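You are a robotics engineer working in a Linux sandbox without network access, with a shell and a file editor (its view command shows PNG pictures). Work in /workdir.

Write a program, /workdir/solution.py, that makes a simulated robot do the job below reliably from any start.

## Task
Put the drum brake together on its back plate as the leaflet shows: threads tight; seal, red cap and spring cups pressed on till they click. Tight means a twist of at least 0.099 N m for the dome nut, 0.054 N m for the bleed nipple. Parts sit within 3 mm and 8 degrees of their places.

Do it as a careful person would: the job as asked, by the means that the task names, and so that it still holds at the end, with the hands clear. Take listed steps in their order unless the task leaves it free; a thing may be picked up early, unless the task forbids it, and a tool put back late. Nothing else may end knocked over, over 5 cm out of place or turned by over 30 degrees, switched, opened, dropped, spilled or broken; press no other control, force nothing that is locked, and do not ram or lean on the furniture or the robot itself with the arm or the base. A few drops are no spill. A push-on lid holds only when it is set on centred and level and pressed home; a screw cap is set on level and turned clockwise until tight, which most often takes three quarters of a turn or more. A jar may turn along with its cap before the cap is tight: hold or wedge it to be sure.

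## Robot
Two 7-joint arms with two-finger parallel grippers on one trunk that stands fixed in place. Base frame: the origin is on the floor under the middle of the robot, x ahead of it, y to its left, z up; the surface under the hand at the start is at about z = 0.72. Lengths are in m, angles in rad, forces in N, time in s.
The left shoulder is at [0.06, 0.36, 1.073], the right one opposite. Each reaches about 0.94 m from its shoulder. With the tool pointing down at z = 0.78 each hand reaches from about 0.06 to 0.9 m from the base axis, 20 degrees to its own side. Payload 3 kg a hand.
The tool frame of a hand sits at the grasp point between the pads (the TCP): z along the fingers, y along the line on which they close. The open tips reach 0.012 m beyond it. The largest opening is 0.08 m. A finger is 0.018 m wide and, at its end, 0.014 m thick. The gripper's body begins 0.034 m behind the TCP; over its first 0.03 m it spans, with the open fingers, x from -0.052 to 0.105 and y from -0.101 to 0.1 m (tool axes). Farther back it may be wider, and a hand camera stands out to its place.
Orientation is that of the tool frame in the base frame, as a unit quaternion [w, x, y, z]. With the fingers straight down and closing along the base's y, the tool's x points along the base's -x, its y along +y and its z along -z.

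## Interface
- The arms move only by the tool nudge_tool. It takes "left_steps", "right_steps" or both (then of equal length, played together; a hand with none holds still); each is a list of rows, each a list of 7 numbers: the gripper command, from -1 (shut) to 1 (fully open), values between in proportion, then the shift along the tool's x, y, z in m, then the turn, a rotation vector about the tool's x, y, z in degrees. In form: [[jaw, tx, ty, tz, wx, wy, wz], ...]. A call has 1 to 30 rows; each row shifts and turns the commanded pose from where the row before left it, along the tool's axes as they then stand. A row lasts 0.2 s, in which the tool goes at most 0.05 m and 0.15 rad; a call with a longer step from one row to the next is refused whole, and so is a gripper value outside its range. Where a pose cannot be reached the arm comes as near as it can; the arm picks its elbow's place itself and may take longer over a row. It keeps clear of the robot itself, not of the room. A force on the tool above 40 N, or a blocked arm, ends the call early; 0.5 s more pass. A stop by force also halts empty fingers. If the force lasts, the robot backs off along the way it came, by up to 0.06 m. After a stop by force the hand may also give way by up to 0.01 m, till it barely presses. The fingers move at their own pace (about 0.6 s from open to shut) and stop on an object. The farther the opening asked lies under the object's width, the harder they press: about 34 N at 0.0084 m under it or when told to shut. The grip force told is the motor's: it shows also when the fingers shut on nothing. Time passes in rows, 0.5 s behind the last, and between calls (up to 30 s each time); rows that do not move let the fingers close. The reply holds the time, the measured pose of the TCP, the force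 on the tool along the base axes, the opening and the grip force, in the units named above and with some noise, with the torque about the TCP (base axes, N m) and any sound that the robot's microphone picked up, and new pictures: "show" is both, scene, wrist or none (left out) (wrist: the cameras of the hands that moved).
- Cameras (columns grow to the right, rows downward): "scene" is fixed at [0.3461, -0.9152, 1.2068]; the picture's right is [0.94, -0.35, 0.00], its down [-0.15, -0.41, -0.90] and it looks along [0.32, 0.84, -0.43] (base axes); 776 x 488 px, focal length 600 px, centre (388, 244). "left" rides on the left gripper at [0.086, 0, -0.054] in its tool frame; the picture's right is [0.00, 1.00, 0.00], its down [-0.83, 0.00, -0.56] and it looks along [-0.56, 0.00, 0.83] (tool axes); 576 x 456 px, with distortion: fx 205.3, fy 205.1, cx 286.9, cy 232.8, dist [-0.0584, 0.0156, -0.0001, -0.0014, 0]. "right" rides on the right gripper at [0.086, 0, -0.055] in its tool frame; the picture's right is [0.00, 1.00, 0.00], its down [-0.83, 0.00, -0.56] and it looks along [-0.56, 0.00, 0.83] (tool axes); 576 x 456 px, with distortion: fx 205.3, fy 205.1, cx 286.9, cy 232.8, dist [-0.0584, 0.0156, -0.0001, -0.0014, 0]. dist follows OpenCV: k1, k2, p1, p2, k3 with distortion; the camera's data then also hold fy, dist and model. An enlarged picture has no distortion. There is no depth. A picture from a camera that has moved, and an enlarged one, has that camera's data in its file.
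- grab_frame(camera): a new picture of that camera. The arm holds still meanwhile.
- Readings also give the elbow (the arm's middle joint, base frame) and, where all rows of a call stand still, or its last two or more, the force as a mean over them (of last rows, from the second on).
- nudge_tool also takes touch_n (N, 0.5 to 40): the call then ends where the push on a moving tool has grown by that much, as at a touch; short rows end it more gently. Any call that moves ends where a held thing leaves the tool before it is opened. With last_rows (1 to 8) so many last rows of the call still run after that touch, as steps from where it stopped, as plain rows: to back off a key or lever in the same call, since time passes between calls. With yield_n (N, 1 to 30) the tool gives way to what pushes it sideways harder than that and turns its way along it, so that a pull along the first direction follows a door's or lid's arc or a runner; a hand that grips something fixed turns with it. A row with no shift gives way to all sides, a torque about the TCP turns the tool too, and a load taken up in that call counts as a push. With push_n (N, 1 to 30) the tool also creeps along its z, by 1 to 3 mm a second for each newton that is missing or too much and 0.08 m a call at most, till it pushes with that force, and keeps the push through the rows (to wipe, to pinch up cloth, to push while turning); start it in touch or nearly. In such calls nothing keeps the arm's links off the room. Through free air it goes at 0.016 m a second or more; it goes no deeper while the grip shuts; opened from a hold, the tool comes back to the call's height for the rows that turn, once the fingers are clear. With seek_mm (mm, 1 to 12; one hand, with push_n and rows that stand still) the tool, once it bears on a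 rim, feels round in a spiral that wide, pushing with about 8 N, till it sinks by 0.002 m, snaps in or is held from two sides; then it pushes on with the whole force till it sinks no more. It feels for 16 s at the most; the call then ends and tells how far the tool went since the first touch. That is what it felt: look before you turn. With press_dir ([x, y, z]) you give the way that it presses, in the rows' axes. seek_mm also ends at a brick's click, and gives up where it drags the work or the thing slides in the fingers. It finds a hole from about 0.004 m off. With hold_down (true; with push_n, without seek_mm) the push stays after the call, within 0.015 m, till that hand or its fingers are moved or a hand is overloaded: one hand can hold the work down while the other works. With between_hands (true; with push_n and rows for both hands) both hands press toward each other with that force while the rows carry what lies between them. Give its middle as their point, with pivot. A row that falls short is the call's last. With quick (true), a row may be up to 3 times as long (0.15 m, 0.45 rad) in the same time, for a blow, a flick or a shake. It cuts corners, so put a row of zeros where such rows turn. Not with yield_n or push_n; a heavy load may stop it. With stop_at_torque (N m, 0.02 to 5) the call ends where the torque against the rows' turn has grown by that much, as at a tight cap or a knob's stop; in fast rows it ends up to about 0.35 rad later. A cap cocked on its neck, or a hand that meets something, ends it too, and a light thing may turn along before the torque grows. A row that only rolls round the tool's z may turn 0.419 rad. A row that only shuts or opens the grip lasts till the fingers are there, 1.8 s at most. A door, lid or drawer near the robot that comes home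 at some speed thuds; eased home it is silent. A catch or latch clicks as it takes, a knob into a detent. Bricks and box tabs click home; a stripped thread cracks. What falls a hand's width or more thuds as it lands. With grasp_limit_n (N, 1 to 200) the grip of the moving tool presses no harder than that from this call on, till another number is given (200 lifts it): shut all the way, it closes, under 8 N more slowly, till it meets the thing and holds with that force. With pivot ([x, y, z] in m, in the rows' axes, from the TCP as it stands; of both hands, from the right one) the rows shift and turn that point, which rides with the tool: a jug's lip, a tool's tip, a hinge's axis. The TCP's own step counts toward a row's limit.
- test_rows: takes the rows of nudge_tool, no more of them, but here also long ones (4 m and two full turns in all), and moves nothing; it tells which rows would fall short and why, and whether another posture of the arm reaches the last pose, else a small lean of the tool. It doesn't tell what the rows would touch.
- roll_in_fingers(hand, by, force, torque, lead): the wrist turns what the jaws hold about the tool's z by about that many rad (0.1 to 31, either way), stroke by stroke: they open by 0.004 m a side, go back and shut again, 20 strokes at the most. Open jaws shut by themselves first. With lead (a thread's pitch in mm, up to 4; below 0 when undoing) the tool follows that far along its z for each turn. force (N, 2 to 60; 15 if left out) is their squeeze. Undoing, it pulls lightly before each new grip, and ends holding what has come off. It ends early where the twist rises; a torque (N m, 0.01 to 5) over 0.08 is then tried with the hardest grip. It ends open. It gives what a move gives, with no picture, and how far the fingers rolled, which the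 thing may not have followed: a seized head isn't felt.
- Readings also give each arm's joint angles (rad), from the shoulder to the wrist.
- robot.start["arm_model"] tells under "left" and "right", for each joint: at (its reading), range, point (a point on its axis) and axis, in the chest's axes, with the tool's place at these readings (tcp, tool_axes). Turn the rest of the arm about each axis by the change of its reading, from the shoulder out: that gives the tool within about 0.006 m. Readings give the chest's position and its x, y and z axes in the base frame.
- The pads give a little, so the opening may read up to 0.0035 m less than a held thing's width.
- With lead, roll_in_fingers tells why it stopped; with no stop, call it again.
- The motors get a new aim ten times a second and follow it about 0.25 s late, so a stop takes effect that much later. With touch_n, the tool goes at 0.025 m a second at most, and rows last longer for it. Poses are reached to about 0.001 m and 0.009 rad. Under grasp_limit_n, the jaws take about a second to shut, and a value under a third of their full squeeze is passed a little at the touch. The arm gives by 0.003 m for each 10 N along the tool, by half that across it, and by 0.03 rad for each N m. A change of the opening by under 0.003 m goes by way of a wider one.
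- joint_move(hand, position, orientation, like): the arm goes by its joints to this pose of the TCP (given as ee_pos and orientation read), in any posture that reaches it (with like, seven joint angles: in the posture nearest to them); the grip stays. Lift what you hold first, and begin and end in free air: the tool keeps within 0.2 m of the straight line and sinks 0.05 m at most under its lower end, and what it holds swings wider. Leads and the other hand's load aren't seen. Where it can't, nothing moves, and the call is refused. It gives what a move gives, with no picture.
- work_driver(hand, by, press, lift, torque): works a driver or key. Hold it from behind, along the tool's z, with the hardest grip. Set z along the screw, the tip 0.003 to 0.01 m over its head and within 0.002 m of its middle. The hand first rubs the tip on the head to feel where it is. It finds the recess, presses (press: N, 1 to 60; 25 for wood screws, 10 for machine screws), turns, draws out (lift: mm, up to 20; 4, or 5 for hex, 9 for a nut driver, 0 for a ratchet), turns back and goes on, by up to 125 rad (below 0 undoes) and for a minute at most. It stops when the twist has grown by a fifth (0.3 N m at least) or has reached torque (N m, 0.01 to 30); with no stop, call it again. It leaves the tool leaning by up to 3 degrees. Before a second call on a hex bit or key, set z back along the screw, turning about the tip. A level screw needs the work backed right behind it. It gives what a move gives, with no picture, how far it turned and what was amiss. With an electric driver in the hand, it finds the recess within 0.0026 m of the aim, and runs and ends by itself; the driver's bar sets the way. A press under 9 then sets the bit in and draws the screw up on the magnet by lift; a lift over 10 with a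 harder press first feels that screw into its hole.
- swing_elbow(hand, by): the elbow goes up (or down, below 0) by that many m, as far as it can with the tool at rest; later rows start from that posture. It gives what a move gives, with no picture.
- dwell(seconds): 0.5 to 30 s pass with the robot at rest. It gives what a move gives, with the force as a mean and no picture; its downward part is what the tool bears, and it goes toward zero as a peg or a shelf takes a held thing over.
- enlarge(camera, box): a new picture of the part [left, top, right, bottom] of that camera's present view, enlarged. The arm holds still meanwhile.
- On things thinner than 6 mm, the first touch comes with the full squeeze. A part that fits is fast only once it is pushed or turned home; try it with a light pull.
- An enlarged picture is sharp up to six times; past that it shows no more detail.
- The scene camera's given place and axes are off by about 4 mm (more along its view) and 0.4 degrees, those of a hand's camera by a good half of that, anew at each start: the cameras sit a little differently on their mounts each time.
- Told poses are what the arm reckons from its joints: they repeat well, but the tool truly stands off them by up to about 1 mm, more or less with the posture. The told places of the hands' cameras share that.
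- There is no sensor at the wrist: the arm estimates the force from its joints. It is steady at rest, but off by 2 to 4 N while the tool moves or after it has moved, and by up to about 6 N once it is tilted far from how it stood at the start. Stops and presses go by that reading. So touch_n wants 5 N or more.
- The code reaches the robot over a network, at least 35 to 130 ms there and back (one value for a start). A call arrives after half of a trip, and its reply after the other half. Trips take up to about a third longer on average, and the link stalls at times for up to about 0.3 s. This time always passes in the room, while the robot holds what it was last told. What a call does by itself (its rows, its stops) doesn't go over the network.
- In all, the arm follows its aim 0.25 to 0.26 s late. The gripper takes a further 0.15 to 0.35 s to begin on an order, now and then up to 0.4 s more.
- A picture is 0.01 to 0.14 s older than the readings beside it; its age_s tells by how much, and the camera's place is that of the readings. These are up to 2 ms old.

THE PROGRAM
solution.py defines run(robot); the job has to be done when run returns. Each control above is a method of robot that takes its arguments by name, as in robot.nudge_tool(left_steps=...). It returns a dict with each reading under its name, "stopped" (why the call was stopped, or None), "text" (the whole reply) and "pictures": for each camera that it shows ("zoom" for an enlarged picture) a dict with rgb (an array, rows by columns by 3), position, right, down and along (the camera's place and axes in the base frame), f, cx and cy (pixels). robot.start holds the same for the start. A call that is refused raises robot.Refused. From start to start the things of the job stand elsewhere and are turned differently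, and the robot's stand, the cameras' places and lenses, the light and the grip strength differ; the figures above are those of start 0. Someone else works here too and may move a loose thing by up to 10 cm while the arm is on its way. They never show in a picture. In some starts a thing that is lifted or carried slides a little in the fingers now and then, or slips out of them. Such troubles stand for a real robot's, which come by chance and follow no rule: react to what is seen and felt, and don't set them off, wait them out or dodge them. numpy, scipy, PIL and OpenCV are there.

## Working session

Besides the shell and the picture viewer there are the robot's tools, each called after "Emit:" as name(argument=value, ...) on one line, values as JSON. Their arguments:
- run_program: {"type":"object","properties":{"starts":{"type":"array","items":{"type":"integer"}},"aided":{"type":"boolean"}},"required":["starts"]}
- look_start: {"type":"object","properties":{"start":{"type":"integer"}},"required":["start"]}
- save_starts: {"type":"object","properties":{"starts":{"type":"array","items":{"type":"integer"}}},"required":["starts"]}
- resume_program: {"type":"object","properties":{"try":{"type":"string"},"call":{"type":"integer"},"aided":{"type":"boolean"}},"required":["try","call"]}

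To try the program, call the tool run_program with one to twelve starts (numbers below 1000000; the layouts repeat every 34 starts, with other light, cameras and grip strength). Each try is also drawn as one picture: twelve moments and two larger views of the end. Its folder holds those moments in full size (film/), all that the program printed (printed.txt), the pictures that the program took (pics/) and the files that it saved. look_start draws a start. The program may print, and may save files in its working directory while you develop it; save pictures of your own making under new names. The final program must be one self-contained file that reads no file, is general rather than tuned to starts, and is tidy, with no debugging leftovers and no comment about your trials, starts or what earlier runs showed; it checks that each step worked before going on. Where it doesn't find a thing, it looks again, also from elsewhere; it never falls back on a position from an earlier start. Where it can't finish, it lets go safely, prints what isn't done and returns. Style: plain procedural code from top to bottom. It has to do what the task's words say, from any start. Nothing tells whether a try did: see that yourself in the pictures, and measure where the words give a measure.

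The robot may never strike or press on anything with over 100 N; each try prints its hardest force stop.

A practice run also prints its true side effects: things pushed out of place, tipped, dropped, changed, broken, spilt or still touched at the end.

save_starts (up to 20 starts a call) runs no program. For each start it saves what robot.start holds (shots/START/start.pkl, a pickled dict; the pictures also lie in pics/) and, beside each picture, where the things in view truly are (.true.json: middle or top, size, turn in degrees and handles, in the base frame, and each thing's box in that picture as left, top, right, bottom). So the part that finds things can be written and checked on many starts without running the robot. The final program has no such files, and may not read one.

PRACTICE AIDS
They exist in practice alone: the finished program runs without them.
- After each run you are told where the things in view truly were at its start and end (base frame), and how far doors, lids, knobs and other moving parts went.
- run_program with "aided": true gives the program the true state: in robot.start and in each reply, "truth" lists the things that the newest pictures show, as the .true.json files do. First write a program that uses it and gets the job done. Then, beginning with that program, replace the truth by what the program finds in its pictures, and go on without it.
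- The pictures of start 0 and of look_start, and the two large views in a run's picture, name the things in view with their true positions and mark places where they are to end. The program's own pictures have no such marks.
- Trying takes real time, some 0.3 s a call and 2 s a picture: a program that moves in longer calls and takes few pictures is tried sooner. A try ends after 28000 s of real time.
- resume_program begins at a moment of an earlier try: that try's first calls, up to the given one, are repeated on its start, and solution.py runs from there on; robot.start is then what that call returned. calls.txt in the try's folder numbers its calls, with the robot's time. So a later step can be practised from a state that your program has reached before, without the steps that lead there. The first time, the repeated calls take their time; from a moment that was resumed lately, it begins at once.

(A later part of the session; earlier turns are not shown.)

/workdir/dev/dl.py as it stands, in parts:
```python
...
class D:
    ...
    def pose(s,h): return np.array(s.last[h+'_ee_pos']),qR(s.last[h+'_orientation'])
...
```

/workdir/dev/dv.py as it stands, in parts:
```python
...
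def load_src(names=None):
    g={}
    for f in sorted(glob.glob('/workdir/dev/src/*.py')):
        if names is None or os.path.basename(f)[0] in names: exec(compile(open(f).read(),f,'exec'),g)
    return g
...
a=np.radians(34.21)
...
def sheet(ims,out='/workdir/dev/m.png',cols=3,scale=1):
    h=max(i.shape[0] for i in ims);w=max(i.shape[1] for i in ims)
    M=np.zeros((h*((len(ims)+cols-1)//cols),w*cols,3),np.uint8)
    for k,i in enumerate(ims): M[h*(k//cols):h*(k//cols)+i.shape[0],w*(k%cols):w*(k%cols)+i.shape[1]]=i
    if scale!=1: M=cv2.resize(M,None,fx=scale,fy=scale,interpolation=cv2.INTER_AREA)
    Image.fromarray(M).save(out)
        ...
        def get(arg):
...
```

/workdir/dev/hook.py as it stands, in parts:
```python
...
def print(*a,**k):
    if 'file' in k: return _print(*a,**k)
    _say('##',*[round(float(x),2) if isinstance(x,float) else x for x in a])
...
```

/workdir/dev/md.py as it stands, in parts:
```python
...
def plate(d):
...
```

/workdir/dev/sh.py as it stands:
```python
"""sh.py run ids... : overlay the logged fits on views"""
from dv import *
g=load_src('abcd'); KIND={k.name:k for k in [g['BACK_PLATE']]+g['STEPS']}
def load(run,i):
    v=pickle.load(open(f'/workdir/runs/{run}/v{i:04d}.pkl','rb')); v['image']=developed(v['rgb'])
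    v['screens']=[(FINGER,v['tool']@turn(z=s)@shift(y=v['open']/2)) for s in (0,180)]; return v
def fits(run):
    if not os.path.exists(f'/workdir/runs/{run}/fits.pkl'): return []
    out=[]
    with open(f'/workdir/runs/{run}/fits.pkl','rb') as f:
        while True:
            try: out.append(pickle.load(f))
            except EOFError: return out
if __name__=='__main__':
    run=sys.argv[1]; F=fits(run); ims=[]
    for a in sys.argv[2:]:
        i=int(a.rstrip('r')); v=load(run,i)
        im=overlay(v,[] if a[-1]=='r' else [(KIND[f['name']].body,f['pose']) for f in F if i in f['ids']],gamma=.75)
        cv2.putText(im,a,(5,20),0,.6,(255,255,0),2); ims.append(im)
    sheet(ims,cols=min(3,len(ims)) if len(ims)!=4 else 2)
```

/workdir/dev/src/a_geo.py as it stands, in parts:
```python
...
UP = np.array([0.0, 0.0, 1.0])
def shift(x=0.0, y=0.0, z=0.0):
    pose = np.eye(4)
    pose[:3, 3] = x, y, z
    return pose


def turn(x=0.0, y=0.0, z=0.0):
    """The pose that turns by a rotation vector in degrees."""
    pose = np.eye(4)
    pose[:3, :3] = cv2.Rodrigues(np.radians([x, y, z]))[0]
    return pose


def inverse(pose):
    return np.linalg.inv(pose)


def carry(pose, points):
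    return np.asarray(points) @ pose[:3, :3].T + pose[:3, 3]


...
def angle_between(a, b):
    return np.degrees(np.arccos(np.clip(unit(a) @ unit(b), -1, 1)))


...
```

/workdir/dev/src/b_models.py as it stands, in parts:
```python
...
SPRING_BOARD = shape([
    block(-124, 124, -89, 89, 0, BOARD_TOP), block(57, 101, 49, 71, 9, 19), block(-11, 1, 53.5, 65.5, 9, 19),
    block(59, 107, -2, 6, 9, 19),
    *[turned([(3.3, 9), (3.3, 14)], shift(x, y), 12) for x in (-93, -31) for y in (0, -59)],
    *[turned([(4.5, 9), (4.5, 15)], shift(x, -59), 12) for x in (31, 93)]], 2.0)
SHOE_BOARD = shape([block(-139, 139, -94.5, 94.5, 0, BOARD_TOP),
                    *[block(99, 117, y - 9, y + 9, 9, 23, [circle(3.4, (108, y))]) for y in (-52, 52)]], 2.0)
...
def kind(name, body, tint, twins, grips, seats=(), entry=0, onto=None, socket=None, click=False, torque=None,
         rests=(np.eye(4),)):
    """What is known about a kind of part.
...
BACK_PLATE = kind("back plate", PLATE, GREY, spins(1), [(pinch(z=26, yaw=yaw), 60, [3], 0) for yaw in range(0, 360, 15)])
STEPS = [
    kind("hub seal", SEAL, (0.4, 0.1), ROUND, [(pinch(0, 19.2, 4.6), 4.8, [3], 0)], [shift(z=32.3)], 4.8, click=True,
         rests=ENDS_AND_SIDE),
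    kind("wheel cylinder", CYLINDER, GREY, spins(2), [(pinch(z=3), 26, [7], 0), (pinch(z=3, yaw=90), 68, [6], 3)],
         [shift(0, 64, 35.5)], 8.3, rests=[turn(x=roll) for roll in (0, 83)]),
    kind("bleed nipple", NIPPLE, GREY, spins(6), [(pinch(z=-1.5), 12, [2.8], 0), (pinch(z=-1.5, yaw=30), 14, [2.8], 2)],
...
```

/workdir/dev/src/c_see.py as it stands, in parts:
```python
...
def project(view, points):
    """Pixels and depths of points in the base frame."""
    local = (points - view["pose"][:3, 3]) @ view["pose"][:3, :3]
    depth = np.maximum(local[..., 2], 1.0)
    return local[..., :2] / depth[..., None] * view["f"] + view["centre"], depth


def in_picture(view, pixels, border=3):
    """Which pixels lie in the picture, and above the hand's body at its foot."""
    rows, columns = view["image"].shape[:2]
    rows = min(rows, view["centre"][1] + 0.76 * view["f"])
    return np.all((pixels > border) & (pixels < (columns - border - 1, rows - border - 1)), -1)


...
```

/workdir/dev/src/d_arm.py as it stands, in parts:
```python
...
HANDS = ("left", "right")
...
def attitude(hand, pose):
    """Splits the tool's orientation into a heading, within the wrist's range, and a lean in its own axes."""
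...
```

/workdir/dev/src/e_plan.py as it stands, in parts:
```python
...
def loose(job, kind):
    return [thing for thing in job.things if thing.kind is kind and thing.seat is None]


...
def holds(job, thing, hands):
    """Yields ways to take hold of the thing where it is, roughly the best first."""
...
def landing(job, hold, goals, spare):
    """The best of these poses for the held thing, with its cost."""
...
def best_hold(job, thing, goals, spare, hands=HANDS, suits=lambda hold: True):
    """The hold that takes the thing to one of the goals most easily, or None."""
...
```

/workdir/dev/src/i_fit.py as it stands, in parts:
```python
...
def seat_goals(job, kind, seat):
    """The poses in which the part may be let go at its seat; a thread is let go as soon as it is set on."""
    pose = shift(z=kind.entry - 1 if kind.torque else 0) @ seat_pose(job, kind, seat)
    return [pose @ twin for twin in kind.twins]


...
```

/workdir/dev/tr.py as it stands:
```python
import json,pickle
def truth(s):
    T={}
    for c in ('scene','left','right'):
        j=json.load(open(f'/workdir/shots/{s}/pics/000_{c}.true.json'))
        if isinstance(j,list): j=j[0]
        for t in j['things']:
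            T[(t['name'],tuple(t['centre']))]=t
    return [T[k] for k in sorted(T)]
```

```bash
cd /workdir/runs; awk '/== dome/,0' 018_start17/log.txt | cut -c1-200 | head -60
```

```text
## == dome nut [ 716. -183.  727.] call 299
##    plan right 10.93 7.75
c300 t537 nudge right_steps=1 [600.4  32.7 794. ] F [ 0.5 -2.3  3.1] w27.8 stops so far: 1, the hardest at 40 N
c301 t541 nudge right_steps=17 [ 714.1 -180.5  753.9] F [-1.8 -1.2  2.9] w27.8 stops so far: 1, the hardest at 40 N
   fit dome nut v[302] sight met 0.62 step [ 0.36  0.1  -0.96  0.15 -0.2  -1.07] at [ 716.71 -182.66  726.13] 0.4s
c303 t543 nudge right_steps=2 [ 713.5 -182.2  751.9] F [ 0.2 -1.2  2.4] w27.8 stops so far: 1, the hardest at 40 N
c304 t544 nudge right_steps=2 [ 713.9 -181.6  749.7] F [-0.1 -1.5  2.6] w27.8 stops so far: 1, the hardest at 40 N
c305 t544 nudge right_steps=1 [ 713.9 -181.4  749. ] F [ 0.1 -1.1  1.8] w27.8 stops so far: 1, the hardest at 40 N
c306 t546 nudge right_steps=6 touch_n=8 [ 713.7 -181.4  734.5] F [ 0.5 -1.5  1.9] w27.8 stops so far: 1, the hardest at 40 N
c307 t547 nudge right_steps=1 [ 713.7 -181.4  734.6] F [ 1.4 -1.3  1.3] w14.9 stops so far: 1, the hardest at 40 N
c308 t549 nudge right_steps=6 [ 713.6 -181.   756.3] F [-0.7 -2.2  2. ] w14.9 stops so far: 1, the hardest at 40 N
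   fit dome nut v[309] sight_held met 0.60 step [ 0.55 -0.26  0.42 -0.23 -0.9  -0.09] at [ 717.22 -182.3   748.25] 0.5s
c310 t555 nudge right_steps=24 [ 448.3 -184.9  749.2] F [ 0.5 -0.9  3.5] w14.9 stops so far: 1, the hardest at 40 N
   fit dome nut v[311] sight_held met 0.57 step [ 0.04  0.12 -0.1   0.08  0.19  0.03] at [ 450.37 -181.4   741.1 ] 0.4s
c312 t557 nudge right_steps=3 [ 448.8 -183.6  747. ] F [ 1.4 -0.7  3.4] w14.9 stops so far: 1, the hardest at 40 N
c313 t558 nudge right_steps=2 [ 447.7 -183.5  745. ] F [-0.2 -0.4  3.1] w14.9 stops so far: 1, the hardest at 40 N
c314 t559 nudge right_steps=2 [ 447.5 -183.2  742.9] F [0.1 0.  2.2] w14.9 stops so far: 1, the hardest at 40 N
c315 t562 nudge right_steps=11 touch_n=5 [ 448.  -183.2  734.6] F [0.5 0.2 3.3] w14.9 stops so far: 1, the hardest at 40 N | stopped in row 11 (right hand): the force on the tool changed by as much as
c316 t563 nudge right_steps=1 [ 448.  -183.5  734.5] F [1.8 0.2 3.7] w21.9 stops so far: 1, the hardest at 40 N
c317 t565 nudge right_steps=6 [ 447.1 -184.1  764.3] F [-0.6  1.   2.2] w21.9 stops so far: 1, the hardest at 40 N
   fit dome nut v[318] sight met 0.57 step [-0.39 -0.89 -0.53 -1.13  0.68 -0.01] at [ 449.69 -180.52  726.53] 0.4s
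##    plan right 8.4 7.36
c319 t596 nudge right_steps=1 [ 447.2 -184.1  764.2] F [-0.5  1.4  2.4] w27.8 stops so far: 1, the hardest at 40 N
c320 t599 nudge right_steps=11 [ 448.1 -182.4  754.4] F [-0.5 -1.5  1.2] w27.8 stops so far: 1, the hardest at 40 N
   fit dome nut v[321] sight met 0.59 step [ 0.25 -0.   -0.54  0.05  0.03 -0.02] at [ 449.93 -180.53  726.54] 0.4s
c322 t600 nudge right_steps=2 [ 448.6 -184.2  752. ] F [-1.  -1.6  1.6] w27.8 stops so far: 1, the hardest at 40 N
c323 t601 nudge right_steps=2 [ 448.6 -183.7  749.3] F [-0.3 -0.7  0.7] w27.8 stops so far: 1, the hardest at 40 N
c324 t603 nudge right_steps=6 touch_n=8 [ 447.8 -183.6  735. ] F [-1.2 -1.3  0.6] w27.8 stops so far: 1, the hardest at 40 N
c325 t604 nudge right_steps=1 [ 447.8 -183.6  734.8] F [-1.1 -1.5  0.1] w14.9 stops so far: 1, the hardest at 40 N
c326 t606 nudge right_steps=6 [ 448.3 -184.3  756.9] F [ 0.4 -1.3  0.5] w14.9 stops so far: 1, the hardest at 40 N
   fit dome nut v[327] sight_held met 0.59 step [ 0.27  0.36 -0.16  0.87 -0.29 -0.14] at [ 450.42 -180.7   748.48] 0.3s
c328 t610 nudge right_steps=12 [ 447.4 -183.2  750.2] F [-2.7 -2.7  3.3] w14.9 stops so far: 1, the hardest at 40 N
   fit dome nut v[329] sight_held met 0.57 step [-0.   -0.02  0.01 -0.22  0.17 -0.15] at [ 449.59 -179.65  741.79] 0.4s
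c330 t611 nudge right_steps=2 [ 447.4 -183.3  747.7] F [-1.9 -1.6  3.7] w14.9 stops so far: 1, the hardest at 40 N
c331 t612 nudge right_steps=2 [ 447.9 -183.5  744.9] F [-1.4 -0.4  3.2] w14.9 stops so far: 1, the hardest at 40 N
c332 t613 nudge right_steps=2 [ 447.8 -183.5  743.8] F [-0.7  0.6  3.4] w14.9 stops so far: 1, the hardest at 40 N
c333 t616 nudge right_steps=11 touch_n=5 [ 448.  -183.9  735. ] F [ 0.5 -1.4  2.6] w14.9 stops so far: 1, the hardest at 40 N | stopped in row 11 (right hand): the force on the tool changed by as much
c334 t618 nudge right_steps=1 [ 448.  -183.9  735. ] F [ 0.4 -1.3  2.4] w21.9 stops so far: 1, the hardest at 40 N
c335 t619 nudge right_steps=6 [ 447.8 -184.1  764.9] F [ 0.8 -2.1  1.5] w21.9 stops so far: 1, the hardest at 40 N
   fit dome nut v[336] sight met 0.59 step [-0.09 -0.42 -0.7  -0.89  0.58  0.11] at [ 450.08 -180.61  726.35] 0.4s
##    plan right 8.49 7.36
c337 t650 nudge right_steps=1 [ 448.  -183.9  764.9] F [-0.1 -1.4  1.7] w27.8 stops so far: 1, the hardest at 40 N
c338 t653 nudge right_steps=11 [ 448.1 -183.1  753.5] F [-1.2 -2.   2.6] w27.8 stops so far: 1, the hardest at 40 N
   fit dome nut v[339] sight met 0.58 step [-0.04  0.42 -1.08  0.33  0.19 -0.05] at [ 450.04 -180.19  725.99] 0.4s
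c340 t655 nudge right_steps=2 [ 448.1 -183.5  751.5] F [-0.7 -2.2  2.8] w27.8 stops so far: 1, the hardest at 40 N
c341 t656 nudge right_steps=2 [ 448.6 -183.5  749.2] F [-0.5 -1.4  2.1] w27.8 stops so far: 1, the hardest at 40 N
c342 t658 nudge right_steps=6 touch_n=8 [ 449.1 -183.3  734.6] F [-0.1 -2.1  1.8] w27.8 stops so far: 1, the hardest at 40 N
c343 t659 nudge right_steps=1 [ 449.  -183.4  734.5] F [-0.1 -2.   1.4] w14.9 stops so far: 1, the hardest at 40 N
c344 t660 nudge right_steps=6 [ 448.8 -182.8  756.4] F [ 0.4 -1.7  1. ] w14.9 stops so far: 1, the hardest at 40 N
   fit dome nut v[345] sight_held met 0.60 step [ 0.11  0.1   0.63  0.19 -0.01  0.14] at [ 450.47 -179.78  748.52] 0.4s
c346 t664 nudge right_steps=12 [ 449.1 -183.8  749.9] F [ 0.2 -2.7  1.3] w14.9 stops so far: 1, the hardest at 40 N
   fit dome nut v[347] sight_held met 0.60 step [-0.02 -0.06  0.03 -0.06  0.15 -0.13] at [ 450.9 -180.8  742.1] 0.4s
c348 t666 nudge right_steps=2 [ 447.5 -182.5  747.2] F [ 0.4 -2.7  1.7] w14.9 stops so far: 1, the hardest at 40 N
c349 t667 nudge right_steps=2 [ 448.2 -183.6  744.7] F [ 0.8 -1.9  0.7] w14.9 stops so far: 1, the hardest at 40 N
c350 t668 nudge right_steps=2 [ 448.3 -181.8  742.6] F [ 0.8 -1.1  1.9] w14.9 stops so far: 1, the hardest at 40 N
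c351 t671 nudge right_steps=11 touch_n=5 [ 448.1 -183.   734.5] F [-1.5 -1.4  3.1] w14.9 stops so far: 1, the hardest at 40 N | stopped in row 11 (right hand): the force on the tool changed by as much
c352 t672 nudge right_steps=1 [ 448.  -183.   734.5] F [-1.5 -1.1  3.1] w21.9 stops so far: 1, the hardest at 40 N
c353 t674 nudge right_steps=6 [ 448.1 -182.6  764.8] F [-1.1 -0.5  3.6] w21.9 stops so far: 1, the hardest at 40 N
   fit dome nut v[354] sight met 0.59 step [ 0.12 -0.35 -0.5  -1.07  0.59  0.13] at [ 450.01 -180.29  726.56] 0.4s
##    plan right 8.37 7.36
```

```bash
cd /workdir/runs; awk '/== steady/,0' 018_start0/log.txt | grep -v '^c' | cut -c1-170 | head -50; cat ../dev/t12.py ../dev/t13.py
```

```text
## == steady spring [ 655. -332.  736.] call 461
##    plan
   fit steady spring v[464] sight met 0.63 step [-0.34  0.07 -1.46 -0.08  0.22 -2.73] at [ 654.66 -331.93  734.46] 0.1s
   fit steady spring v[470] sight_held met 0.72 step [ 1.08  1.4  -1.44 -0.41 -0.22 -1.65] at [ 655.49 -330.07  755.93] 0.1s
   fit steady spring v[472] sight_held met 0.68 step [ 0.2   0.51 -0.48 -1.8   1.21  0.75] at [ 465.15 -166.1   738.56] 0.1s
   fit steady spring v[478] sight met 0.62 step [-0.04 -1.37 -1.12 -0.12  0.64 -0.66] at [ 465.75 -165.85  725.8 ] 0.2s
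##    plan
   fit steady spring v[481] sight met 0.66 step [-0.07  0.25 -1.58  0.07  0.23  1.33] at [ 465.68 -165.59  725.4 ] 0.1s
   fit steady spring v[487] sight_held met 0.66 step [ 0.14  1.14 -0.71 -0.75  1.24 -0.  ] at [ 465.85 -164.43  746.69] 0.1s
   fit steady spring v[489] sight_held met 0.66 step [ 0.08  0.22 -0.22 -0.29 -0.07 -0.59] at [ 465.13 -164.25  740.5 ] 0.1s
   fit steady spring v[496] sight met 0.63 step [-0.65 -2.34 -1.36 -0.23  0.64 -2.28] at [ 464.56 -165.99  725.56] 0.1s
##    plan
   fit steady spring v[499] sight met 0.65 step [-0.2   0.03 -1.58  0.14  0.13  1.37] at [ 464.36 -165.96  725.41] 0.1s
   fit steady spring v[505] sight_held met 0.68 step [ 0.19  1.19 -0.51 -0.89  0.24  2.21] at [ 464.88 -164.52  747.49] 0.1s
   fit steady spring v[507] sight_held met 0.69 step [ 0.   -0.02  0.    0.07  0.09 -0.64] at [ 465.33 -164.95  740.33] 0.1s
   fit steady spring v[513] sight met 0.60 step [-0.16 -0.96 -0.84 -0.22  0.39 -8.07] at [ 464.12 -165.59  726.08] 0.1s
##    plan
   fit steady spring v[516] sight met 0.63 step [ 0.16  0.29 -1.6   0.04  0.48  1.01] at [ 464.28 -165.3   725.36] 0.1s
   fit steady spring v[522] sight_held met 0.72 step [ 0.18  0.73 -0.66 -0.7   0.58 -0.7 ] at [ 464.48 -164.66  747.1 ] 0.1s
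REFUSED nudge_tool Lost('the steady spring is not where it should be')
## the steady spring is not where it should be
## FIND steady spring [ 466. -166.  808.] [(array([ 481., -180.,  726.]), 90)]
## REFINE steady spring 0.38 [ 480.46 -179.    726.05] tilt 93.46 [528, 530]
## == steady spring [ 480. -179.  726.] call 530
##    plan
   fit steady spring v[533] sight met 0.53 step [-0.62 -0.49 -2.17  0.93  2.22 -2.21] at [ 479.84 -179.49  724.74] 0.1s
   fit steady spring v[540] sight_held met 0.42 step [-0.13 -0.37 -2.15 -3.35 -0.4   5.04] at [ 480.78 -179.26  745.1 ] 0.1s
   fit steady spring v[543] sight_held met 0.56 step [-0.39 -1.33 -0.05  5.11 -0.73 -0.42] at [ 464.55 -165.9   741.48] 0.1s
   fit steady spring v[549] sight met 0.59 step [-0.34 -1.57  0.06 -0.08 -0.22 -0.32] at [ 465.   -166.58  726.98] 0.1s
##    plan
   fit steady spring v[552] sight met 0.71 step [-0.04 -0.09 -0.18  0.25 -0.05  4.25] at [ 464.97 -166.66  726.76] 0.1s
   fit steady spring v[555] sight met 0.71 step [-0.1  -0.27 -0.25 -0.03 -0.09  3.74] at [ 464.87 -166.94  726.7 ] 0.1s
   fit steady spring v[561] sight_held met 0.57 step [ 0.69  1.88 -1.42  3.5   0.02 -2.8 ] at [ 465.5  -165.13  747.07] 0.1s
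   fit steady spring v[563] sight_held met 0.58 step [-0.03 -0.08  0.02  1.11 -0.12 -1.55] at [ 465.06 -164.72  741.09] 0.1s
   fit steady spring v[570] sight met 0.78 step [-0.37 -2.37  0.03  0.22  0.07  5.82] at [ 464.78 -166.67  726.95] 0.1s
##    plan
   fit steady spring v[574] sight met 0.58 step [1.62 1.25 0.33 0.35 0.09 2.63] at [ 466.4  -165.42  727.27] 0.1s
   fit steady spring v[580] sight_held met 0.73 step [-0.4  -2.78 -2.04  2.62 -0.56  0.55] at [ 466.24 -168.21  747.13] 0.1s
   fit steady spring v[582] sight_held met 0.72 step [ 0.05  0.14  0.13 -0.35  0.12  1.81] at [ 465.21 -165.37  740.91] 0.1s
   fit steady spring v[589] sight met 0.76 step [ 1.25  3.02  1.32  0.19  0.11 -1.93] at [ 466.12 -161.93  728.24] 0.1s
##    plan
   fit steady spring v[593] sight met 0.69 step [-1.8  -1.42 -0.27  0.21 -0.16  1.28] at [ 464.32 -163.35  726.67] 0.1s
   fit steady spring v[596] sight met 0.71 step [ 0.35 -0.03 -0.37  0.06 -0.08  4.72] at [ 464.68 -163.38  726.59] 0.1s
   fit steady spring v[599] sight met 0.72 step [-0.16  0.27 -0.29 -0.02 -0.12  3.52] at [ 464.52 -163.11  726.67] 0.1s
   fit steady spring v[606] sight_held met 0.70 step [ 0.03 -0.27 -0.13  2.67 -0.09  2.07] at [ 463.98 -163.54  749.04] 0.1s
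   fit steady spring v[608] sight_held met 0.68 step [-0.02 -0.01  0.03 -0.03 -0.22  3.24] at [ 464.57 -164.62  740.59] 0.1s
   fit steady spring v[615] sight met 0.73 step [ 0.26 -0.14  0.4   0.01  0.04 -2.38] at [ 464.91 -165.07  727.32] 0.1s
## there is no way to take hold of the steady spring
## == steady spring [ 465. -165.  727.] call 617
##    plan
from dv import *
import tr, md
g=load_src('abcdefghij'); globals().update({k:v for k,v in g.items() if not k.startswith('__')})
KIND={'brake back plate':BACK_PLATE,**{k.name:k for k in STEPS}}
def thing_of(t):
    c=np.array(t['centre'])*1e3; n=t['name']
    if n in('spring board','shoe board'): return SimpleNamespace(kind=None,body=SPRING_BOARD if n[1]=='p' else SHOE_BOARD,pose=shift(c[0],c[1],720)@turn(z=t['yaw']),seat=None)
    if n not in KIND: return None
    k=KIND[n]
    if k is BACK_PLATE: c[2]=720
    return SimpleNamespace(kind=k,body=k.body,pose=shift(*c)@turn(z=t['yaw'])@turn(x=t['tilt']),seat=None)
if __name__=='__main__':
  print({k.name:len(k.body['cloud']) for k in [BACK_PLATE]+STEPS},len(SPRING_BOARD['cloud']))
  for s in map(int,sys.argv[1:]):
    job=SimpleNamespace(things=[x for x in map(thing_of,tr.truth(s)) if x],held=None,failures=[])
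    plate=loose(job,BACK_PLATE)[0]; print('start',s,plate.pose[:2,3])
    job.plate=plate; exec(open('src/k_run.py').read(),g); tgt,bl=g['drag_target'](job); print('  drag',tgt,[b.kind.name for b in bl]); plate.pose[:2,3]=tgt
    for k in STEPS:
        for th,seat in zip(loose(job,k),k.seats):
            if k.name=='brake shoe': seat=k.seats[0 if th.pose[2,2]>0 else 1]
            t0=time.time(); job.plate=plate; goals=seat_goals(job,k,seat)
            h=best_hold(job,th,goals,25)
            if h and h.total<7: pass
            elif h:
                c,goal=landing(job,h,goals,25); a=attitude(h.hand,h.pose); b=attitude(h.hand,goal@inverse(h.place))
                print(f'  {k.name:15s}{th.pose[:3,3].round()} {h.hand:5s} w{h.width:.0f}/{h.wide:.0f} cost {h.cost:.1f}+{c:.1f} pick tw{a[2]:.0f} lean{a[1][:2].round()} put tw{b[2]:.0f} lean{b[1][:2].round()} {time.time()-t0:.1f}s')
            else: print(f'  {k.name:15s}{th.pose[:3,3].round()} NONE tilt {angle_between(th.pose[:3,2],UP):.0f} {time.time()-t0:.1f}s')
            th.pose=plate.pose@seat; th.seat=seat
from t12 import *
s=int(sys.argv[1]); name=sys.argv[2]; idx=int(sys.argv[3])
job=SimpleNamespace(things=[x for x in map(thing_of,tr.truth(s)) if x],held=None,failures=[])
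plate=loose(job,BACK_PLATE)[0]
job.plate=plate; exec(open('src/k_run.py').read(),g); tgt,bl=g['drag_target'](job); plate.pose[:2,3]=tgt
for k in STEPS:
    for i,(th,seat) in enumerate(zip(loose(job,k),k.seats)):
        if k.name=='brake shoe': seat=k.seats[0 if th.pose[2,2]>0 else 1]
        if name in k.name and i==idx:
            job.plate=plate; goals=seat_goals(job,k,seat); n=0
            for h in holds(job,th,HANDS):
                a=attitude(h.hand,h.pose); out=[]
                for goal in sorted(goals,key=lambda g:-slack(h.hand,g@inverse(h.place)))[:3]:
                    p=goal@inverse(h.place); b=attitude(h.hand,p)
                    out.append(f'tw{b[2]:.0f} lean{b[1][:2].round()} sl{slack(h.hand,p):.0f} room{room(p,obstacles(job,goal[:3,3],th),h.width,h.width+6):.1f}')
                print(h.hand,f'{h.cost:.1f} tw{a[2]:.0f} lean{a[1][:2].round()} z{h.pose[2,3]:.1f}',*out); n+=1
                if n>14: break
            sys.exit()
        th.pose=plate.pose@seat; th.seat=seat
```

```bash
cd /workdir/dev; cat > pl.py <<'E'
"""offline planner harness: job from a logged view"""
from dv import *
g=load_src('abcdefghijk'); globals().update({k:v for k,v in g.items() if not k.startswith('__')})
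KIND={k.name:k for k in [BACK_PLATE]+STEPS}
def job_of(run,vid=None):
    f=f'/workdir/runs/{run}/v{vid:04d}.pkl' if vid else sorted(glob.glob(f'/workdir/runs/{run}/v*.pkl'))[-1]
    v=pickle.load(open(f,'rb')); job=SimpleNamespace(things=[],held=None,failures=[])
    for n,p,s in v['things']:
        job.things.append(SimpleNamespace(kind=KIND.get(n),body=KIND[n].body if n else SHOE_BOARD if p[1,3]>0 else SPRING_BOARD,pose=p,seat=True if s else None))
    job.plate=loose(job,BACK_PLATE)[0]
    for t in job.things:
        if t.seat: t.seat=inverse(job.plate.pose)@t.pose
    return job
def show(job,th,goals,tag=''):
    t0=time.time(); h=best_hold(job,th,goals,25)
    if not h: print(f'  {tag} {th.kind.name:15s}{th.pose[:3,3].round()} NONE tilt {angle_between(th.pose[:3,2],UP):.0f} {time.time()-t0:.1f}s'); return None,None
    c,goal=landing(job,h,goals,25); a=attitude(h.hand,h.pose); b=attitude(h.hand,goal@inverse(h.place))
    print(f'  {tag} {th.kind.name:15s}{th.pose[:3,3].round()} {h.hand:5s} w{h.width:.0f}/{h.wide:.0f} cost {h.cost:.1f}+{c:.1f} pick tw{a[2]:.0f} lean{a[1][:2].round()} put tw{b[2]:.0f} lean{b[1][:2].round()} goal tilt {angle_between(goal[:3,2],UP):.0f} place {h.place[:3,3].round(1)} {time.time()-t0:.1f}s')
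    return h,goal
E
cat > t15.py <<'E'
from pl import *
job=job_of('018_start18'); th=loose(job,STEPS[0])[0]
for t in job.things: print(t.kind.name if t.kind else None,t.pose[:3,3].round(),angle_between(t.pose[:3,2],UP).round())
print(len(list(holds(job,th,HANDS))))
show(job,th,seat_goals(job,th.kind,th.kind.seats[0]))
E
python3 t15.py; python3 - <<'E'
import pickle,glob
v=pickle.load(open(sorted(glob.glob('/workdir/runs/018_start18/v*.pkl'))[-1],'rb'))
s=pickle.load(open('/workdir/shots/18/start.pkl','rb'))
import sys; sys.path.insert(0,'/workdir/dev')
import tr
for t in tr.truth(18):
    if 'seal' in t['name'] or 'board' in t['name']: print(t)
E
```

```text
back plate [545.  33. 720.] 0.0
brake shoe [655. 418. 744.] 180.0
steady spring [ 557. -123.  724.] 93.0
brake shoe [655. 272. 745.] 1.0
steady spring [834.  42. 727.] 0.0
adjuster strut [755. 106. 731.] 0.0
anchor link [ 655. -333.  741.] 0.0
wheel cylinder [ 517. -316.  742.] 0.0
dome nut [ 616. -111.  727.] 90.0
spring cup [ 595. -281.  739.] 0.0
dome nut [ 795. -226.  728.] 0.0
spring cup [ 595. -343.  739.] 0.0
bleed nipple [ 621. -174.  740.] 0.0
dust cap [747.   2. 727.] 0.0
hub seal [ 715. -249.  735.] 0.0
None [655. 330. 720.] 0.0
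None [ 655. -250.  720.] 0.0
0
   hub seal       [ 715. -249.  735.] NONE tilt 0 1.8s
{'name': 'hub seal', 'centre': [0.715, -0.249, 0.735], 'size': [0.043, 0.042, 0.012], 'yaw': 170.0, 'tilt': 0, 'foot_top_z': [0.729, 0.741], 'box': [311, 235, 329, 252]}
{'name': 'shoe board', 'centre': [0.655, 0.33, 0.731], 'size': [0.28, 0.19, 0.023], 'yaw': -90.0, 'tilt': 0, 'foot_top_z': [0.72, 0.743], 'box': [479, 182, 581, 252]}
```

```bash
cd /workdir/dev; cat tr.py; cat > t16.py <<'E'
from dv import *
import tr, collections
R=collections.defaultdict(list)
for s in range(20):
    T=tr.truth(s); B={t['name']:shift(t['centre'][0]*1e3,t['centre'][1]*1e3,720)@turn(z=t['yaw']) for t in T if 'board' in t['name']}
    if 'spring board' not in B:
        l=[t for t in T if 'link' in t['name']][0]; B['spring board']=shift(l['centre'][0]*1e3,l['centre'][1]*1e3,720)@turn(z=l['yaw'])@shift(-83)
    for t in T:
        if 'board' in t['name'] or 'plate' in t['name']: continue
        c=np.array(t['centre'])*1e3; where=''
        for n,P in B.items():
            l=carry(inverse(P),c)
            if abs(l[0])<(124 if n[1]=='p' else 139)+8 and abs(l[1])<97: where=f'{n[:2]}({l[0]:.0f},{l[1]:.0f})'
        R[t['name']].append((round(c[2]),t['tilt'],where,s))
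for n,L in R.items():
    C=collections.Counter((z,ti) for z,ti,w,s in L if not w)
    print(n,'table',dict(C)); print('    ',' '.join(f'{s}:{w}z{z}'+(f't{ti}' if ti else '') for z,ti,w,s in L if w))
for n in('spring board','shoe board','brake back plate'):
    print(n,[(s,round(t['centre'][0]*1e3),round(t['centre'][1]*1e3),round(t['yaw'])) for s in range(20) for t in tr.truth(s) if t['name']==n])
E
python3 t16.py
```

```text
import json,pickle
def truth(s):
    T={}
    for c in ('scene','left','right'):
        j=json.load(open(f'/workdir/shots/{s}/pics/000_{c}.true.json'))
        if isinstance(j,list): j=j[0]
        for t in j['things']:
            T[(t['name'],tuple(t['centre']))]=t
    return [T[k] for k in sorted(T)]
adjuster strut table {(729, 50): 2, (731, 0): 4, (737, 0): 1, (739, 99): 1, (740, 0): 1, (744, 15): 1, (746, 0): 1, (729, 63): 1}
     2:sh(124,-32)z738t3 6:sh(95,-82)z740t135 9:sh(122,47)z745t18 11:sh(113,-28)z738t63 12:sh(108,0)z746 15:sh(113,-91)z738t36 16:sh(139,-38)z738t3 17:sh(115,25)z745t5
anchor link table {}
     0:sp(83,-0)z741 1:sp(83,0)z741 2:sp(83,0)z741 3:sp(83,-1)z741 4:sp(83,0)z741 5:sp(83,0)z741 6:sp(83,0)z741 7:sp(83,0)z741 8:sp(83,0)z741 9:sp(83,0)z741 10:sp(83,0)z741 11:sp(83,0)z741 12:sp(83,0)z741 13:sp(83,0)z741 14:sp(83,0)z741 15:sp(83,0)z741 16:sp(83,0)z741 17:sp(83,0)z741 18:sp(83,0)z741 19:sp(83,0)z741
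bleed nipple table {(731, 0): 13, (726, 90): 1}
     2:sp(29,14)z740 4:sp(-17,-30)z740 5:sp(-65,-58)z740 16:sp(-54,-88)z740 18:sp(-76,-34)z740 19:sp(37,64)z740
brake shoe table {(744, 0): 6, (744, 180): 8, (738, 14): 1, (745, 1): 1}
     1:sh(-88,1)z744t180 1:sh(36,-13)z744 2:sh(4,0)z744 2:sh(-88,0)z744t180 4:sh(4,0)z744 4:sh(-87,-1)z744t180 6:sh(-87,0)z744t180 6:sh(4,-0)z744 9:sh(25,-62)z744 9:sh(-88,1)z744t180 11:sh(4,0)z744 11:sh(-88,1)z744t180 12:sh(18,-13)z744 12:sh(-88,-0)z744t180 14:sh(-88,0)z744t180 14:sh(4,0)z744 15:sh(4,0)z744 15:sh(-88,0)z744t180 16:sh(4,1)z744 16:sh(-88,0)z744t180 17:sh(4,0)z744 17:sh(-88,-1)z744t180 18:sh(58,0)z745t1 18:sh(-88,0)z744t180
dome nut table {(728, 0): 26, (728, 90): 1, (727, 90): 2}
     0:sp(-105,44)z737 1:sp(-52,17)z737 4:sp(-81,23)z737 8:sp(-117,-33)z737 8:sp(-23,45)z737 11:sp(122,37)z737 12:sp(-84,-7)z737 12:sp(-52,36)z737 15:sp(8,56)z737 19:sp(-56,-83)z737 19:sp(-62,52)z737
dust cap table {(727, 0): 20}
     
hub seal table {(726, 0): 17}
     3:sp(-98,80)z735 15:sp(-75,25)z735 18:sp(-1,60)z735
spring cup table {}
     0:sp(93,-60)z739 0:sp(31,-60)z739 1:sp(93,-60)z739 1:sp(31,-60)z739 2:sp(93,-60)z739 2:sp(31,-60)z739 3:sp(93,-60)z739 3:sp(31,-60)z739 4:sp(93,-60)z739 4:sp(31,-60)z739 5:sp(93,-60)z739 5:sp(31,-60)z739 6:sp(93,-60)z739 6:sp(31,-60)z739 7:sp(93,-60)z739 7:sp(31,-60)z739 8:sp(93,-60)z739 8:sp(31,-60)z739 9:sp(93,-60)z739 9:sp(31,-60)z739 10:sp(93,-60)z739 10:sp(31,-60)z739 11:sp(93,-60)z739 11:sp(31,-60)z739 12:sp(93,-61)z739 12:sp(31,-60)z739 13:sp(93,-60)z739 13:sp(31,-60)z739 14:sp(93,-60)z739 14:sp(31,-60)z739 15:sp(93,-60)z739 15:sp(31,-60)z739 16:sp(93,-60)z739 16:sp(31,-60)z739 17:sp(93,-60)z739 17:sp(31,-60)z739 18:sp(93,-60)z739 18:sp(31,-60)z739 19:sp(93,-60)z739 19:sp(31,-60)z739
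steady spring table {(727, 0): 28, (726, 90): 1}
     0:sp(-36,57)z736 1:sp(-56,-27)z736 3:sp(29,76)z736 4:sp(-98,-88)z736 6:sp(34,89)z736 7:sp(-7,89)z736 9:sp(-66,-57)z736 13:sp(-103,54)z736 14:sp(-38,60)z736 16:sp(-36,-39)z736 19:sp(-95,-21)z736
wheel cylinder table {(742, 0): 16}
     6:sp(-45,41)z751 10:sp(-6,32)z751 11:sp(-45,41)z751 12:sp(-26,-3)z751
spring board [(0, 597, -366, -92), (3, 640, -295, -91), (5, 605, -200, -90), (7, 605, -300, -90), (8, 605, -200, -90), (10, 605, -150, -90), (13, 603, -150, -90), (19, 605, -200, -90)]
shoe board [(1, 618, 410, -83), (2, 627, 254, -93), (4, 590, 209, -95), (6, 616, 323, -74), (9, 549, 397, -70), (11, 657, 249, -96), (12, 619, 284, -87), (14, 652, 392, -78), (15, 605, 280, -90), (16, 688, 306, -93), (17, 609, 235, -91), (18, 655, 330, -90)]
brake back plate [(0, 681, -92, 95), (1, 700, 80, -90), (2, 824, -27, 78), (3, 808, -43, 179), (4, 499, -62, -174), (5, 618, 65, -90), (6, 773, -40, 91), (7, 668, 0, -93), (8, 702, 111, 178), (9, 768, 55, 6), (10, 621, 154, -176), (11, 595, -37, 76), (12, 696, 11, 89), (13, 580, 150, -71), (14, 776, 99, -90), (15, 647, 21, -93), (16, 820, -27, 93), (17, 757, -61, -150), (18, 545, 33, 24), (19, 680, 81, 83)]
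```

```bash
cd /workdir/dev; cat > t17.py <<'E'
from pl import *
import sh
run='018_start18'; job=job_of(run)
ids=[int(l.split()[2]) for l in open(f'/workdir/runs/{run}/log.txt') if l.startswith('## TILE') or l.startswith('## OVER')]
print(ids)
ims=[]
for i in ids:
    v=sh.load(run,i); px,_=project(v,np.array([715,-249,735.]))
    if in_picture(v,px): ims.append(v['rgb'])
sheet(ims[:4],cols=2)
E
python3 t17.py
```

```text
[9, 11, 13, 15, 17, 19, 21, 24, 26, 28, 30, 32, 34, 36, 38, 40, 42, 44]
```

View /workdir/dev/m.png

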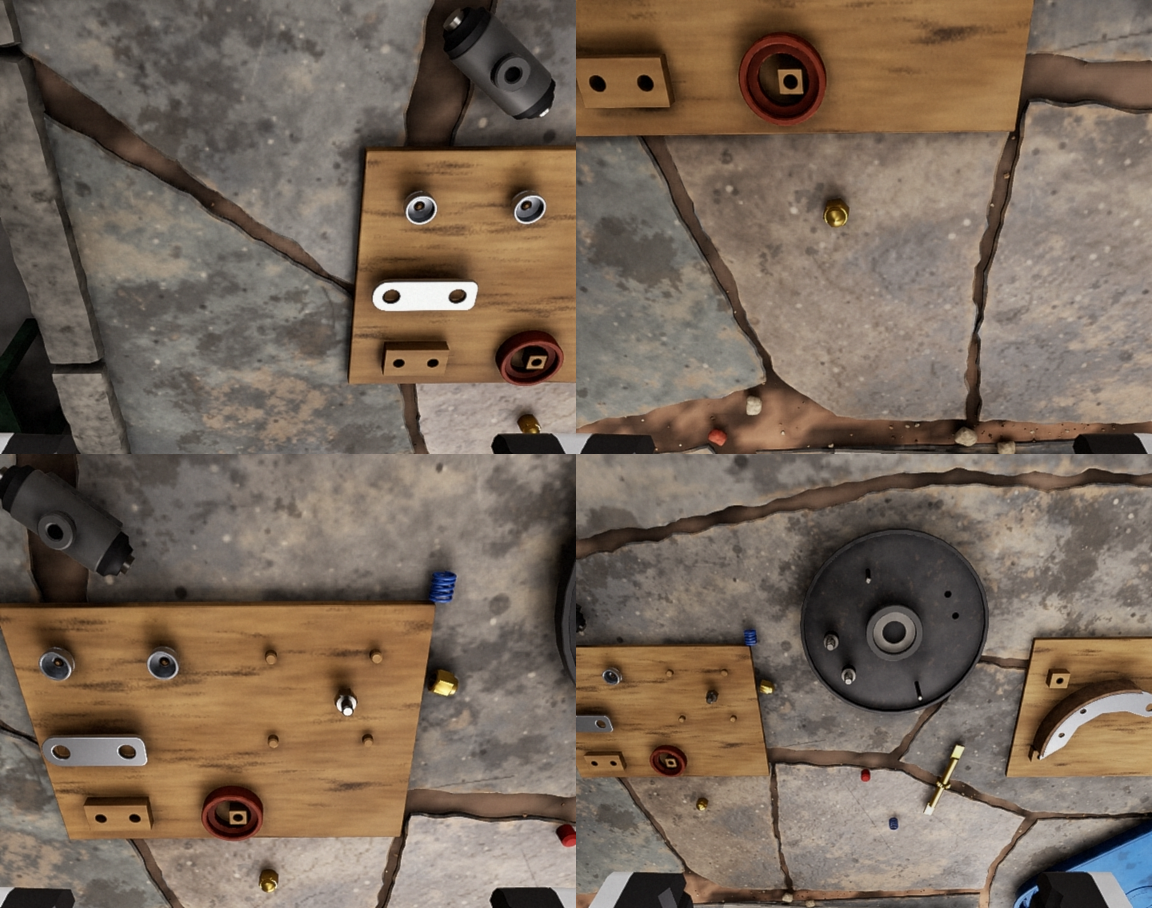

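```bash
cd /workdir/runs; awk '/== brake shoe .597/,/== dome/' 018_start4/log.txt | cut -c1-230 | head -60; grep -h -B6 -A3 'at 40 N' 018_start0/log.txt | head -12 | cut -c1-260;  grep -h -B6 -A3 'at 40 N' 018_start17/log.txt | head -12 | cut -c1-260
```

```text
## == brake shoe [597. 296. 744.] call 248
##    plan left 0.52 0.14
c249 t373 nudge left_steps=1 [418.5 -48.8 802.9] F [ 1.2 -1.7  1.2] w17.7 
c250 t379 nudge left_steps=25 [582.8 331.2 779.7] F [ 1.8 -1.7  2.6] w17.7 
   fit brake shoe v[251] sight met 0.66 step [ 0.56 -0.3   0.39  0.07  0.26 -0.21] at [597.56 295.7  744.14] 0.3s
c252 t380 nudge left_steps=2 [583.5 331.1 777.5] F [ 1.3 -1.7  2.4] w17.7 
c253 t381 nudge left_steps=2 [583.4 331.2 775.4] F [ 1.3 -2.   2.2] w17.7 
c254 t382 nudge left_steps=1 [583.6 331.2 774.5] F [ 1.  -1.7  2.3] w17.7 
c255 t384 nudge left_steps=6 touch_n=8 [583.9 330.5 759.5] F [ 1.3 -1.3  0.9] w17.7 
c256 t385 nudge left_steps=1 [583.9 330.5 759.5] F [ 1.3 -2.9  1.4] w6.4 
c257 t387 nudge left_steps=6 [583.6 331.  782. ] F [ 1.8 -2.3 -2.5] w6.4 
   fit brake shoe v[258] sight_held met 0.60 step [-0.31  0.5   0.25  0.06 -0.12 -0.09] at [596.89 296.47 766.86] 0.1s
c259 t392 nudge left_steps=21 [575.5 -36.  809. ] F [ 0.4 -3.5  1.2] w6.4 
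   fit brake shoe v[260] sight_held met 0.55 step [-0.06  0.32 -0.01  0.25  0.16 -0.19] at [544.06 -55.28 793.87] 0.1s
   fit back plate v[260, 261] sight_plate met 0.57 step [-0.08 -0.11  0.44 -0.49  0.2   0.02] at [498.93 -62.6  720.8 ] 0.2s
c262 t393 nudge left_steps=2 [575.4 -35.7 805.1] F [ 2.5 -3.9  1.3] w6.4 
c263 t394 nudge left_steps=2 [576.7 -36.1 803. ] F [ 1.9 -1.7  1.7] w6.4 
c264 t395 nudge left_steps=2 [575.6 -35.3 800. ] F [ 1.8 -0.8  0.1] w6.4 
c265 t396 nudge left_steps=2 [575.7 -35.3 798.4] F [ 1.3 -1.9 -0.3] w6.4 
c266 t397 nudge left_steps=1 [576.  -35.7 796.6] F [ 0.8 -1.8 -0.7] w6.4 
c267 t402 nudge left_steps=28 touch_n=6 [576.4 -35.2 776.9] F [ 1.4 -3.   1. ] w6.1 stopped in row 24 (left hand): the force on the tool changed by as much as was asked; the commanded pose now lies on the row's line, as far along 
##    over 4.94 False
c268 t410 nudge left_steps=8 push_n=8 seek_mm=4 [574.4 -33.5 772.9] F [-1.1 -2.4  1.9] w5.8 the left tool went since the first touch: [-0.0022, 0.0016, -0.003] | stopped in row 8 (left hand): it sank and bears again, or is held fr
c269 t410 nudge left_steps=1 [574.3 -33.4 774.3] F [-1.4 -2.9 -1.4] w5.8 
##    seek over 2.66
c270 t412 nudge left_steps=1 [575.6 -33.8 775.3] F [ 2.5 -2.4  2.2] w11.9 
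c271 t413 nudge left_steps=5 [575.2 -33.5 800.4] F [ 0.6 -2.6  1.6] w11.9 
   fit brake shoe v[272] sight met 0.56 step [ 0.11 -0.66 -0.03  0.03 -0.32 -2.11] at [543.19 -54.1  759.67] 0.4s
##    seated [-1.4  1.   2.6 -0.5 -0.1 -1.4]
## == anchor link [ 605. -433.  741.] call 272
##    plan right 0.32 1.37
c273 t415 nudge right_steps=1 [ 378.8 -499.2 1000.5] F [-3.   2.3  0.3] w33.9 
c274 t420 nudge left_steps=24 [377.2 498.8 998.5] F [ 1.7 -4.7  3.1] w11.9 
c275 t422 nudge left_steps=4 [ 380.4  500.2 1000.2] F [ 1.6 -3.   1.8] w11.9 
c276 t426 nudge right_steps=21 [ 605.3 -433.   763.6] F [-1.6  0.1  1.5] w33.9 
   fit anchor link v[277] sight met 0.82 step [-0.38  0.12 -0.17 -0.27  0.07 -0.04] at [ 604.62 -432.88  740.83] 0.3s
c278 t428 nudge right_steps=2 [ 605.1 -432.9  761.9] F [-0.8  0.5  1.3] w33.9 
c279 t429 nudge right_steps=2 [ 603.8 -432.   758.7] F [-0.7 -0.6  0.3] w33.9 
c280 t430 nudge right_steps=4 touch_n=8 [ 604.4 -432.9  748.9] F [-1.9 -0.1  0. ] w33.9 
c281 t431 nudge right_steps=1 [ 604.6 -432.   748.7] F [-1.8  0.1  0. ] w21.2 
c282 t433 nudge right_steps=6 [ 604.9 -431.9  770.9] F [-1.7  0.2 -1. ] w21.2 
   fit anchor link v[283] sight_held met 0.74 step [-0.02  0.58 -0.54  0.39  0.42  0.05] at [ 604.89 -432.2   762.49] 0.2s
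c284 t438 nudge right_steps=22 [493.1   0.3 790. ] F [-2.3  1.1  0.8] w20.9 
   fit anchor link v[285] sight_held met 0.82 step [ 0.25 -0.01 -0.1   0.32 -0.06 -0.25] at [493.02   0.16 781.49] 0.2s
   fit back plate v[285, 286] sight_plate met 0.65 step [-0.92  1.   -0.08  0.13 -0.09 -0.09] at [498.01 -61.6  720.72] 0.3s
c287 t440 nudge right_steps=3 [491.9   0.5 787.7] F [-1.9  0.8  0. ] w20.9 
c288 t441 nudge right_steps=2 [492.1   1.4 785.3] F [-1.8  0.7 -1.7] w20.9 
c289 t442 nudge right_steps=2 [492.3   1.6 782.3] F [-2.1  0.   0.3] w20.9 
c290 t443 nudge right_steps=2 [492.2   1.5 781.3] F [-1.5  0.8  0.1] w20.9 
c291 t447 nudge right_steps=15 touch_n=6 [492.8   0.9 768.9] F [-0.6  0.7  0.6] w21.2 stopped in row 15 (right hand): the force on the tool changed by as much as was asked; the commanded pose now lies on the row's line, as far alo
##    over -0.91 False
c292 t448 nudge right_steps=1 [492.8   0.8 768.9] F [-1.4  1.3  0.2] w28.1 
c293 t450 nudge right_steps=5 [492.4   1.3 793.9] F [-2.5  0.8 -0.9] w28.1 
   fit anchor link v[294] sight met 0.70 step [ 0.49 -0.04 -1.14  0.   -0.67  0.01] at [493.23   0.71 759.25] 0.5s
##    seated [ 1.1 -0.4 -2.  -0.1 -0.8  0.1]
## == dome nut [ 791. -440.  728.] call 294
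c532 t1079 nudge right_steps=27 [ 475.7 -175.6  752.9] F [0.5 3.1 2. ] w25.2 
   fit steady spring v[533] sight met 0.53 step [-0.62 -0.49 -2.17  0.93  2.22 -2.21] at [ 479.84 -179.49  724.74] 0.1s
c534 t1080 nudge right_steps=2 [ 474.7 -174.9  749.8] F [0.  2.4 1. ] w25.2 
c535 t1081 nudge right_steps=2 [ 474.4 -175.7  748.7] F [0.3 2.7 1.5] w25.2 
c536 t1082 nudge right_steps=1 [ 475.7 -175.3  747.8] F [-0.2  2.5  1.9] w25.2 
c537 t1084 nudge right_steps=6 touch_n=8 [ 475.3 -174.9  734. ] F [-0.7  3.9  3.5] w25.2 
c538 t1084 nudge right_steps=1 [ 475.1 -174.7  733.9] F [-1.   2.6  0.9] w12.5 stops so far: 1, the hardest at 40 N | stopped in row 1 (right hand): the force on the tool passed its limit at 40 N (the readings are from after the stop); the commanded pose is no
c539 t1086 nudge right_steps=6 [ 475.7 -174.7  756.4] F [ 0.7  3.3 -0.5] w12.2 stops so far: 1, the hardest at 40 N
   fit steady spring v[540] sight_held met 0.42 step [-0.13 -0.37 -2.15 -3.35 -0.4   5.04] at [ 480.78 -179.26  745.1 ] 0.1s
c541 t1093 nudge right_steps=30 [ 462.1 -173.4  824.2] F [2.5 0.5 1.3] w12.2 stops so far: 1, the hardest at 40 N
c542 t1095 nudge right_steps=4 [ 462.5 -173.1  751.3] F [ 1.9 -0.9  1. ] w12.2 stops so far: 1, the hardest at 40 N
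   fit steady spring v[543] sight_held met 0.56 step [-0.39 -1.33 -0.05  5.11 -0.73 -0.42] at [ 464.55 -165.9   741.48] 0.1s
c73 t121 nudge right_steps=1 [627.6 -20.7 799.4] F [-0.9 -2.   1.9] w17.3 
c74 t125 nudge right_steps=18 [ 460.9 -356.   755.4] F [ 0.3 -1.3  0.9] w17.3 
   fit hub seal v[75] sight met 0.71 step [-0.35  0.11 -0.04  0.01 -0.   -0.48] at [ 474.65 -368.89  725.96] 0.2s
c76 t126 nudge right_steps=2 [ 460.9 -356.4  753.2] F [ 1.3 -0.9  0.7] w17.3 
c77 t127 nudge right_steps=2 [ 460.3 -356.1  750.7] F [1.2 0.2 0.5] w17.3 
c78 t129 nudge right_steps=5 touch_n=8 [ 460.6 -355.9  739.4] F [ 0.8 -1.8  1.6] w17.3 
c79 t130 nudge right_steps=1 [ 461.3 -356.2  739.2] F [-0.4 -0.1  1.6] w4.3 stops so far: 1, the hardest at 40 N | stopped in row 1 (right hand): the force on the tool passed its limit at 40 N (the readings are from after the stop); the commanded pose is now t
c80 t132 nudge right_steps=6 [ 460.5 -356.3  761.2] F [ 0.  -1.8 -0.8] w4.3 stops so far: 1, the hardest at 40 N
   fit hub seal v[81] sight_held met 0.70 step [ 0.23  0.68 -0.15  0.24 -0.19  0.62] at [ 474.68 -368.86  747.85] 0.2s
c82 t137 nudge right_steps=20 [614.6 -17.1 782.7] F [-0.1  1.2  1.2] w4.3 stops so far: 1, the hardest at 40 N
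   fit hub seal v[83] sight_held met 0.67 step [-0.06 -0.07  0.08 -0.12 -0.02  0.3 ] at [632.57 -23.05 769.47] 0.2s
   fit back plate v[83, 84] sight_plate met 0.68 step [0.37 0.13 0.19 0.11 0.   0.09] at [631.34 -22.59 720.84] 0.4s
```

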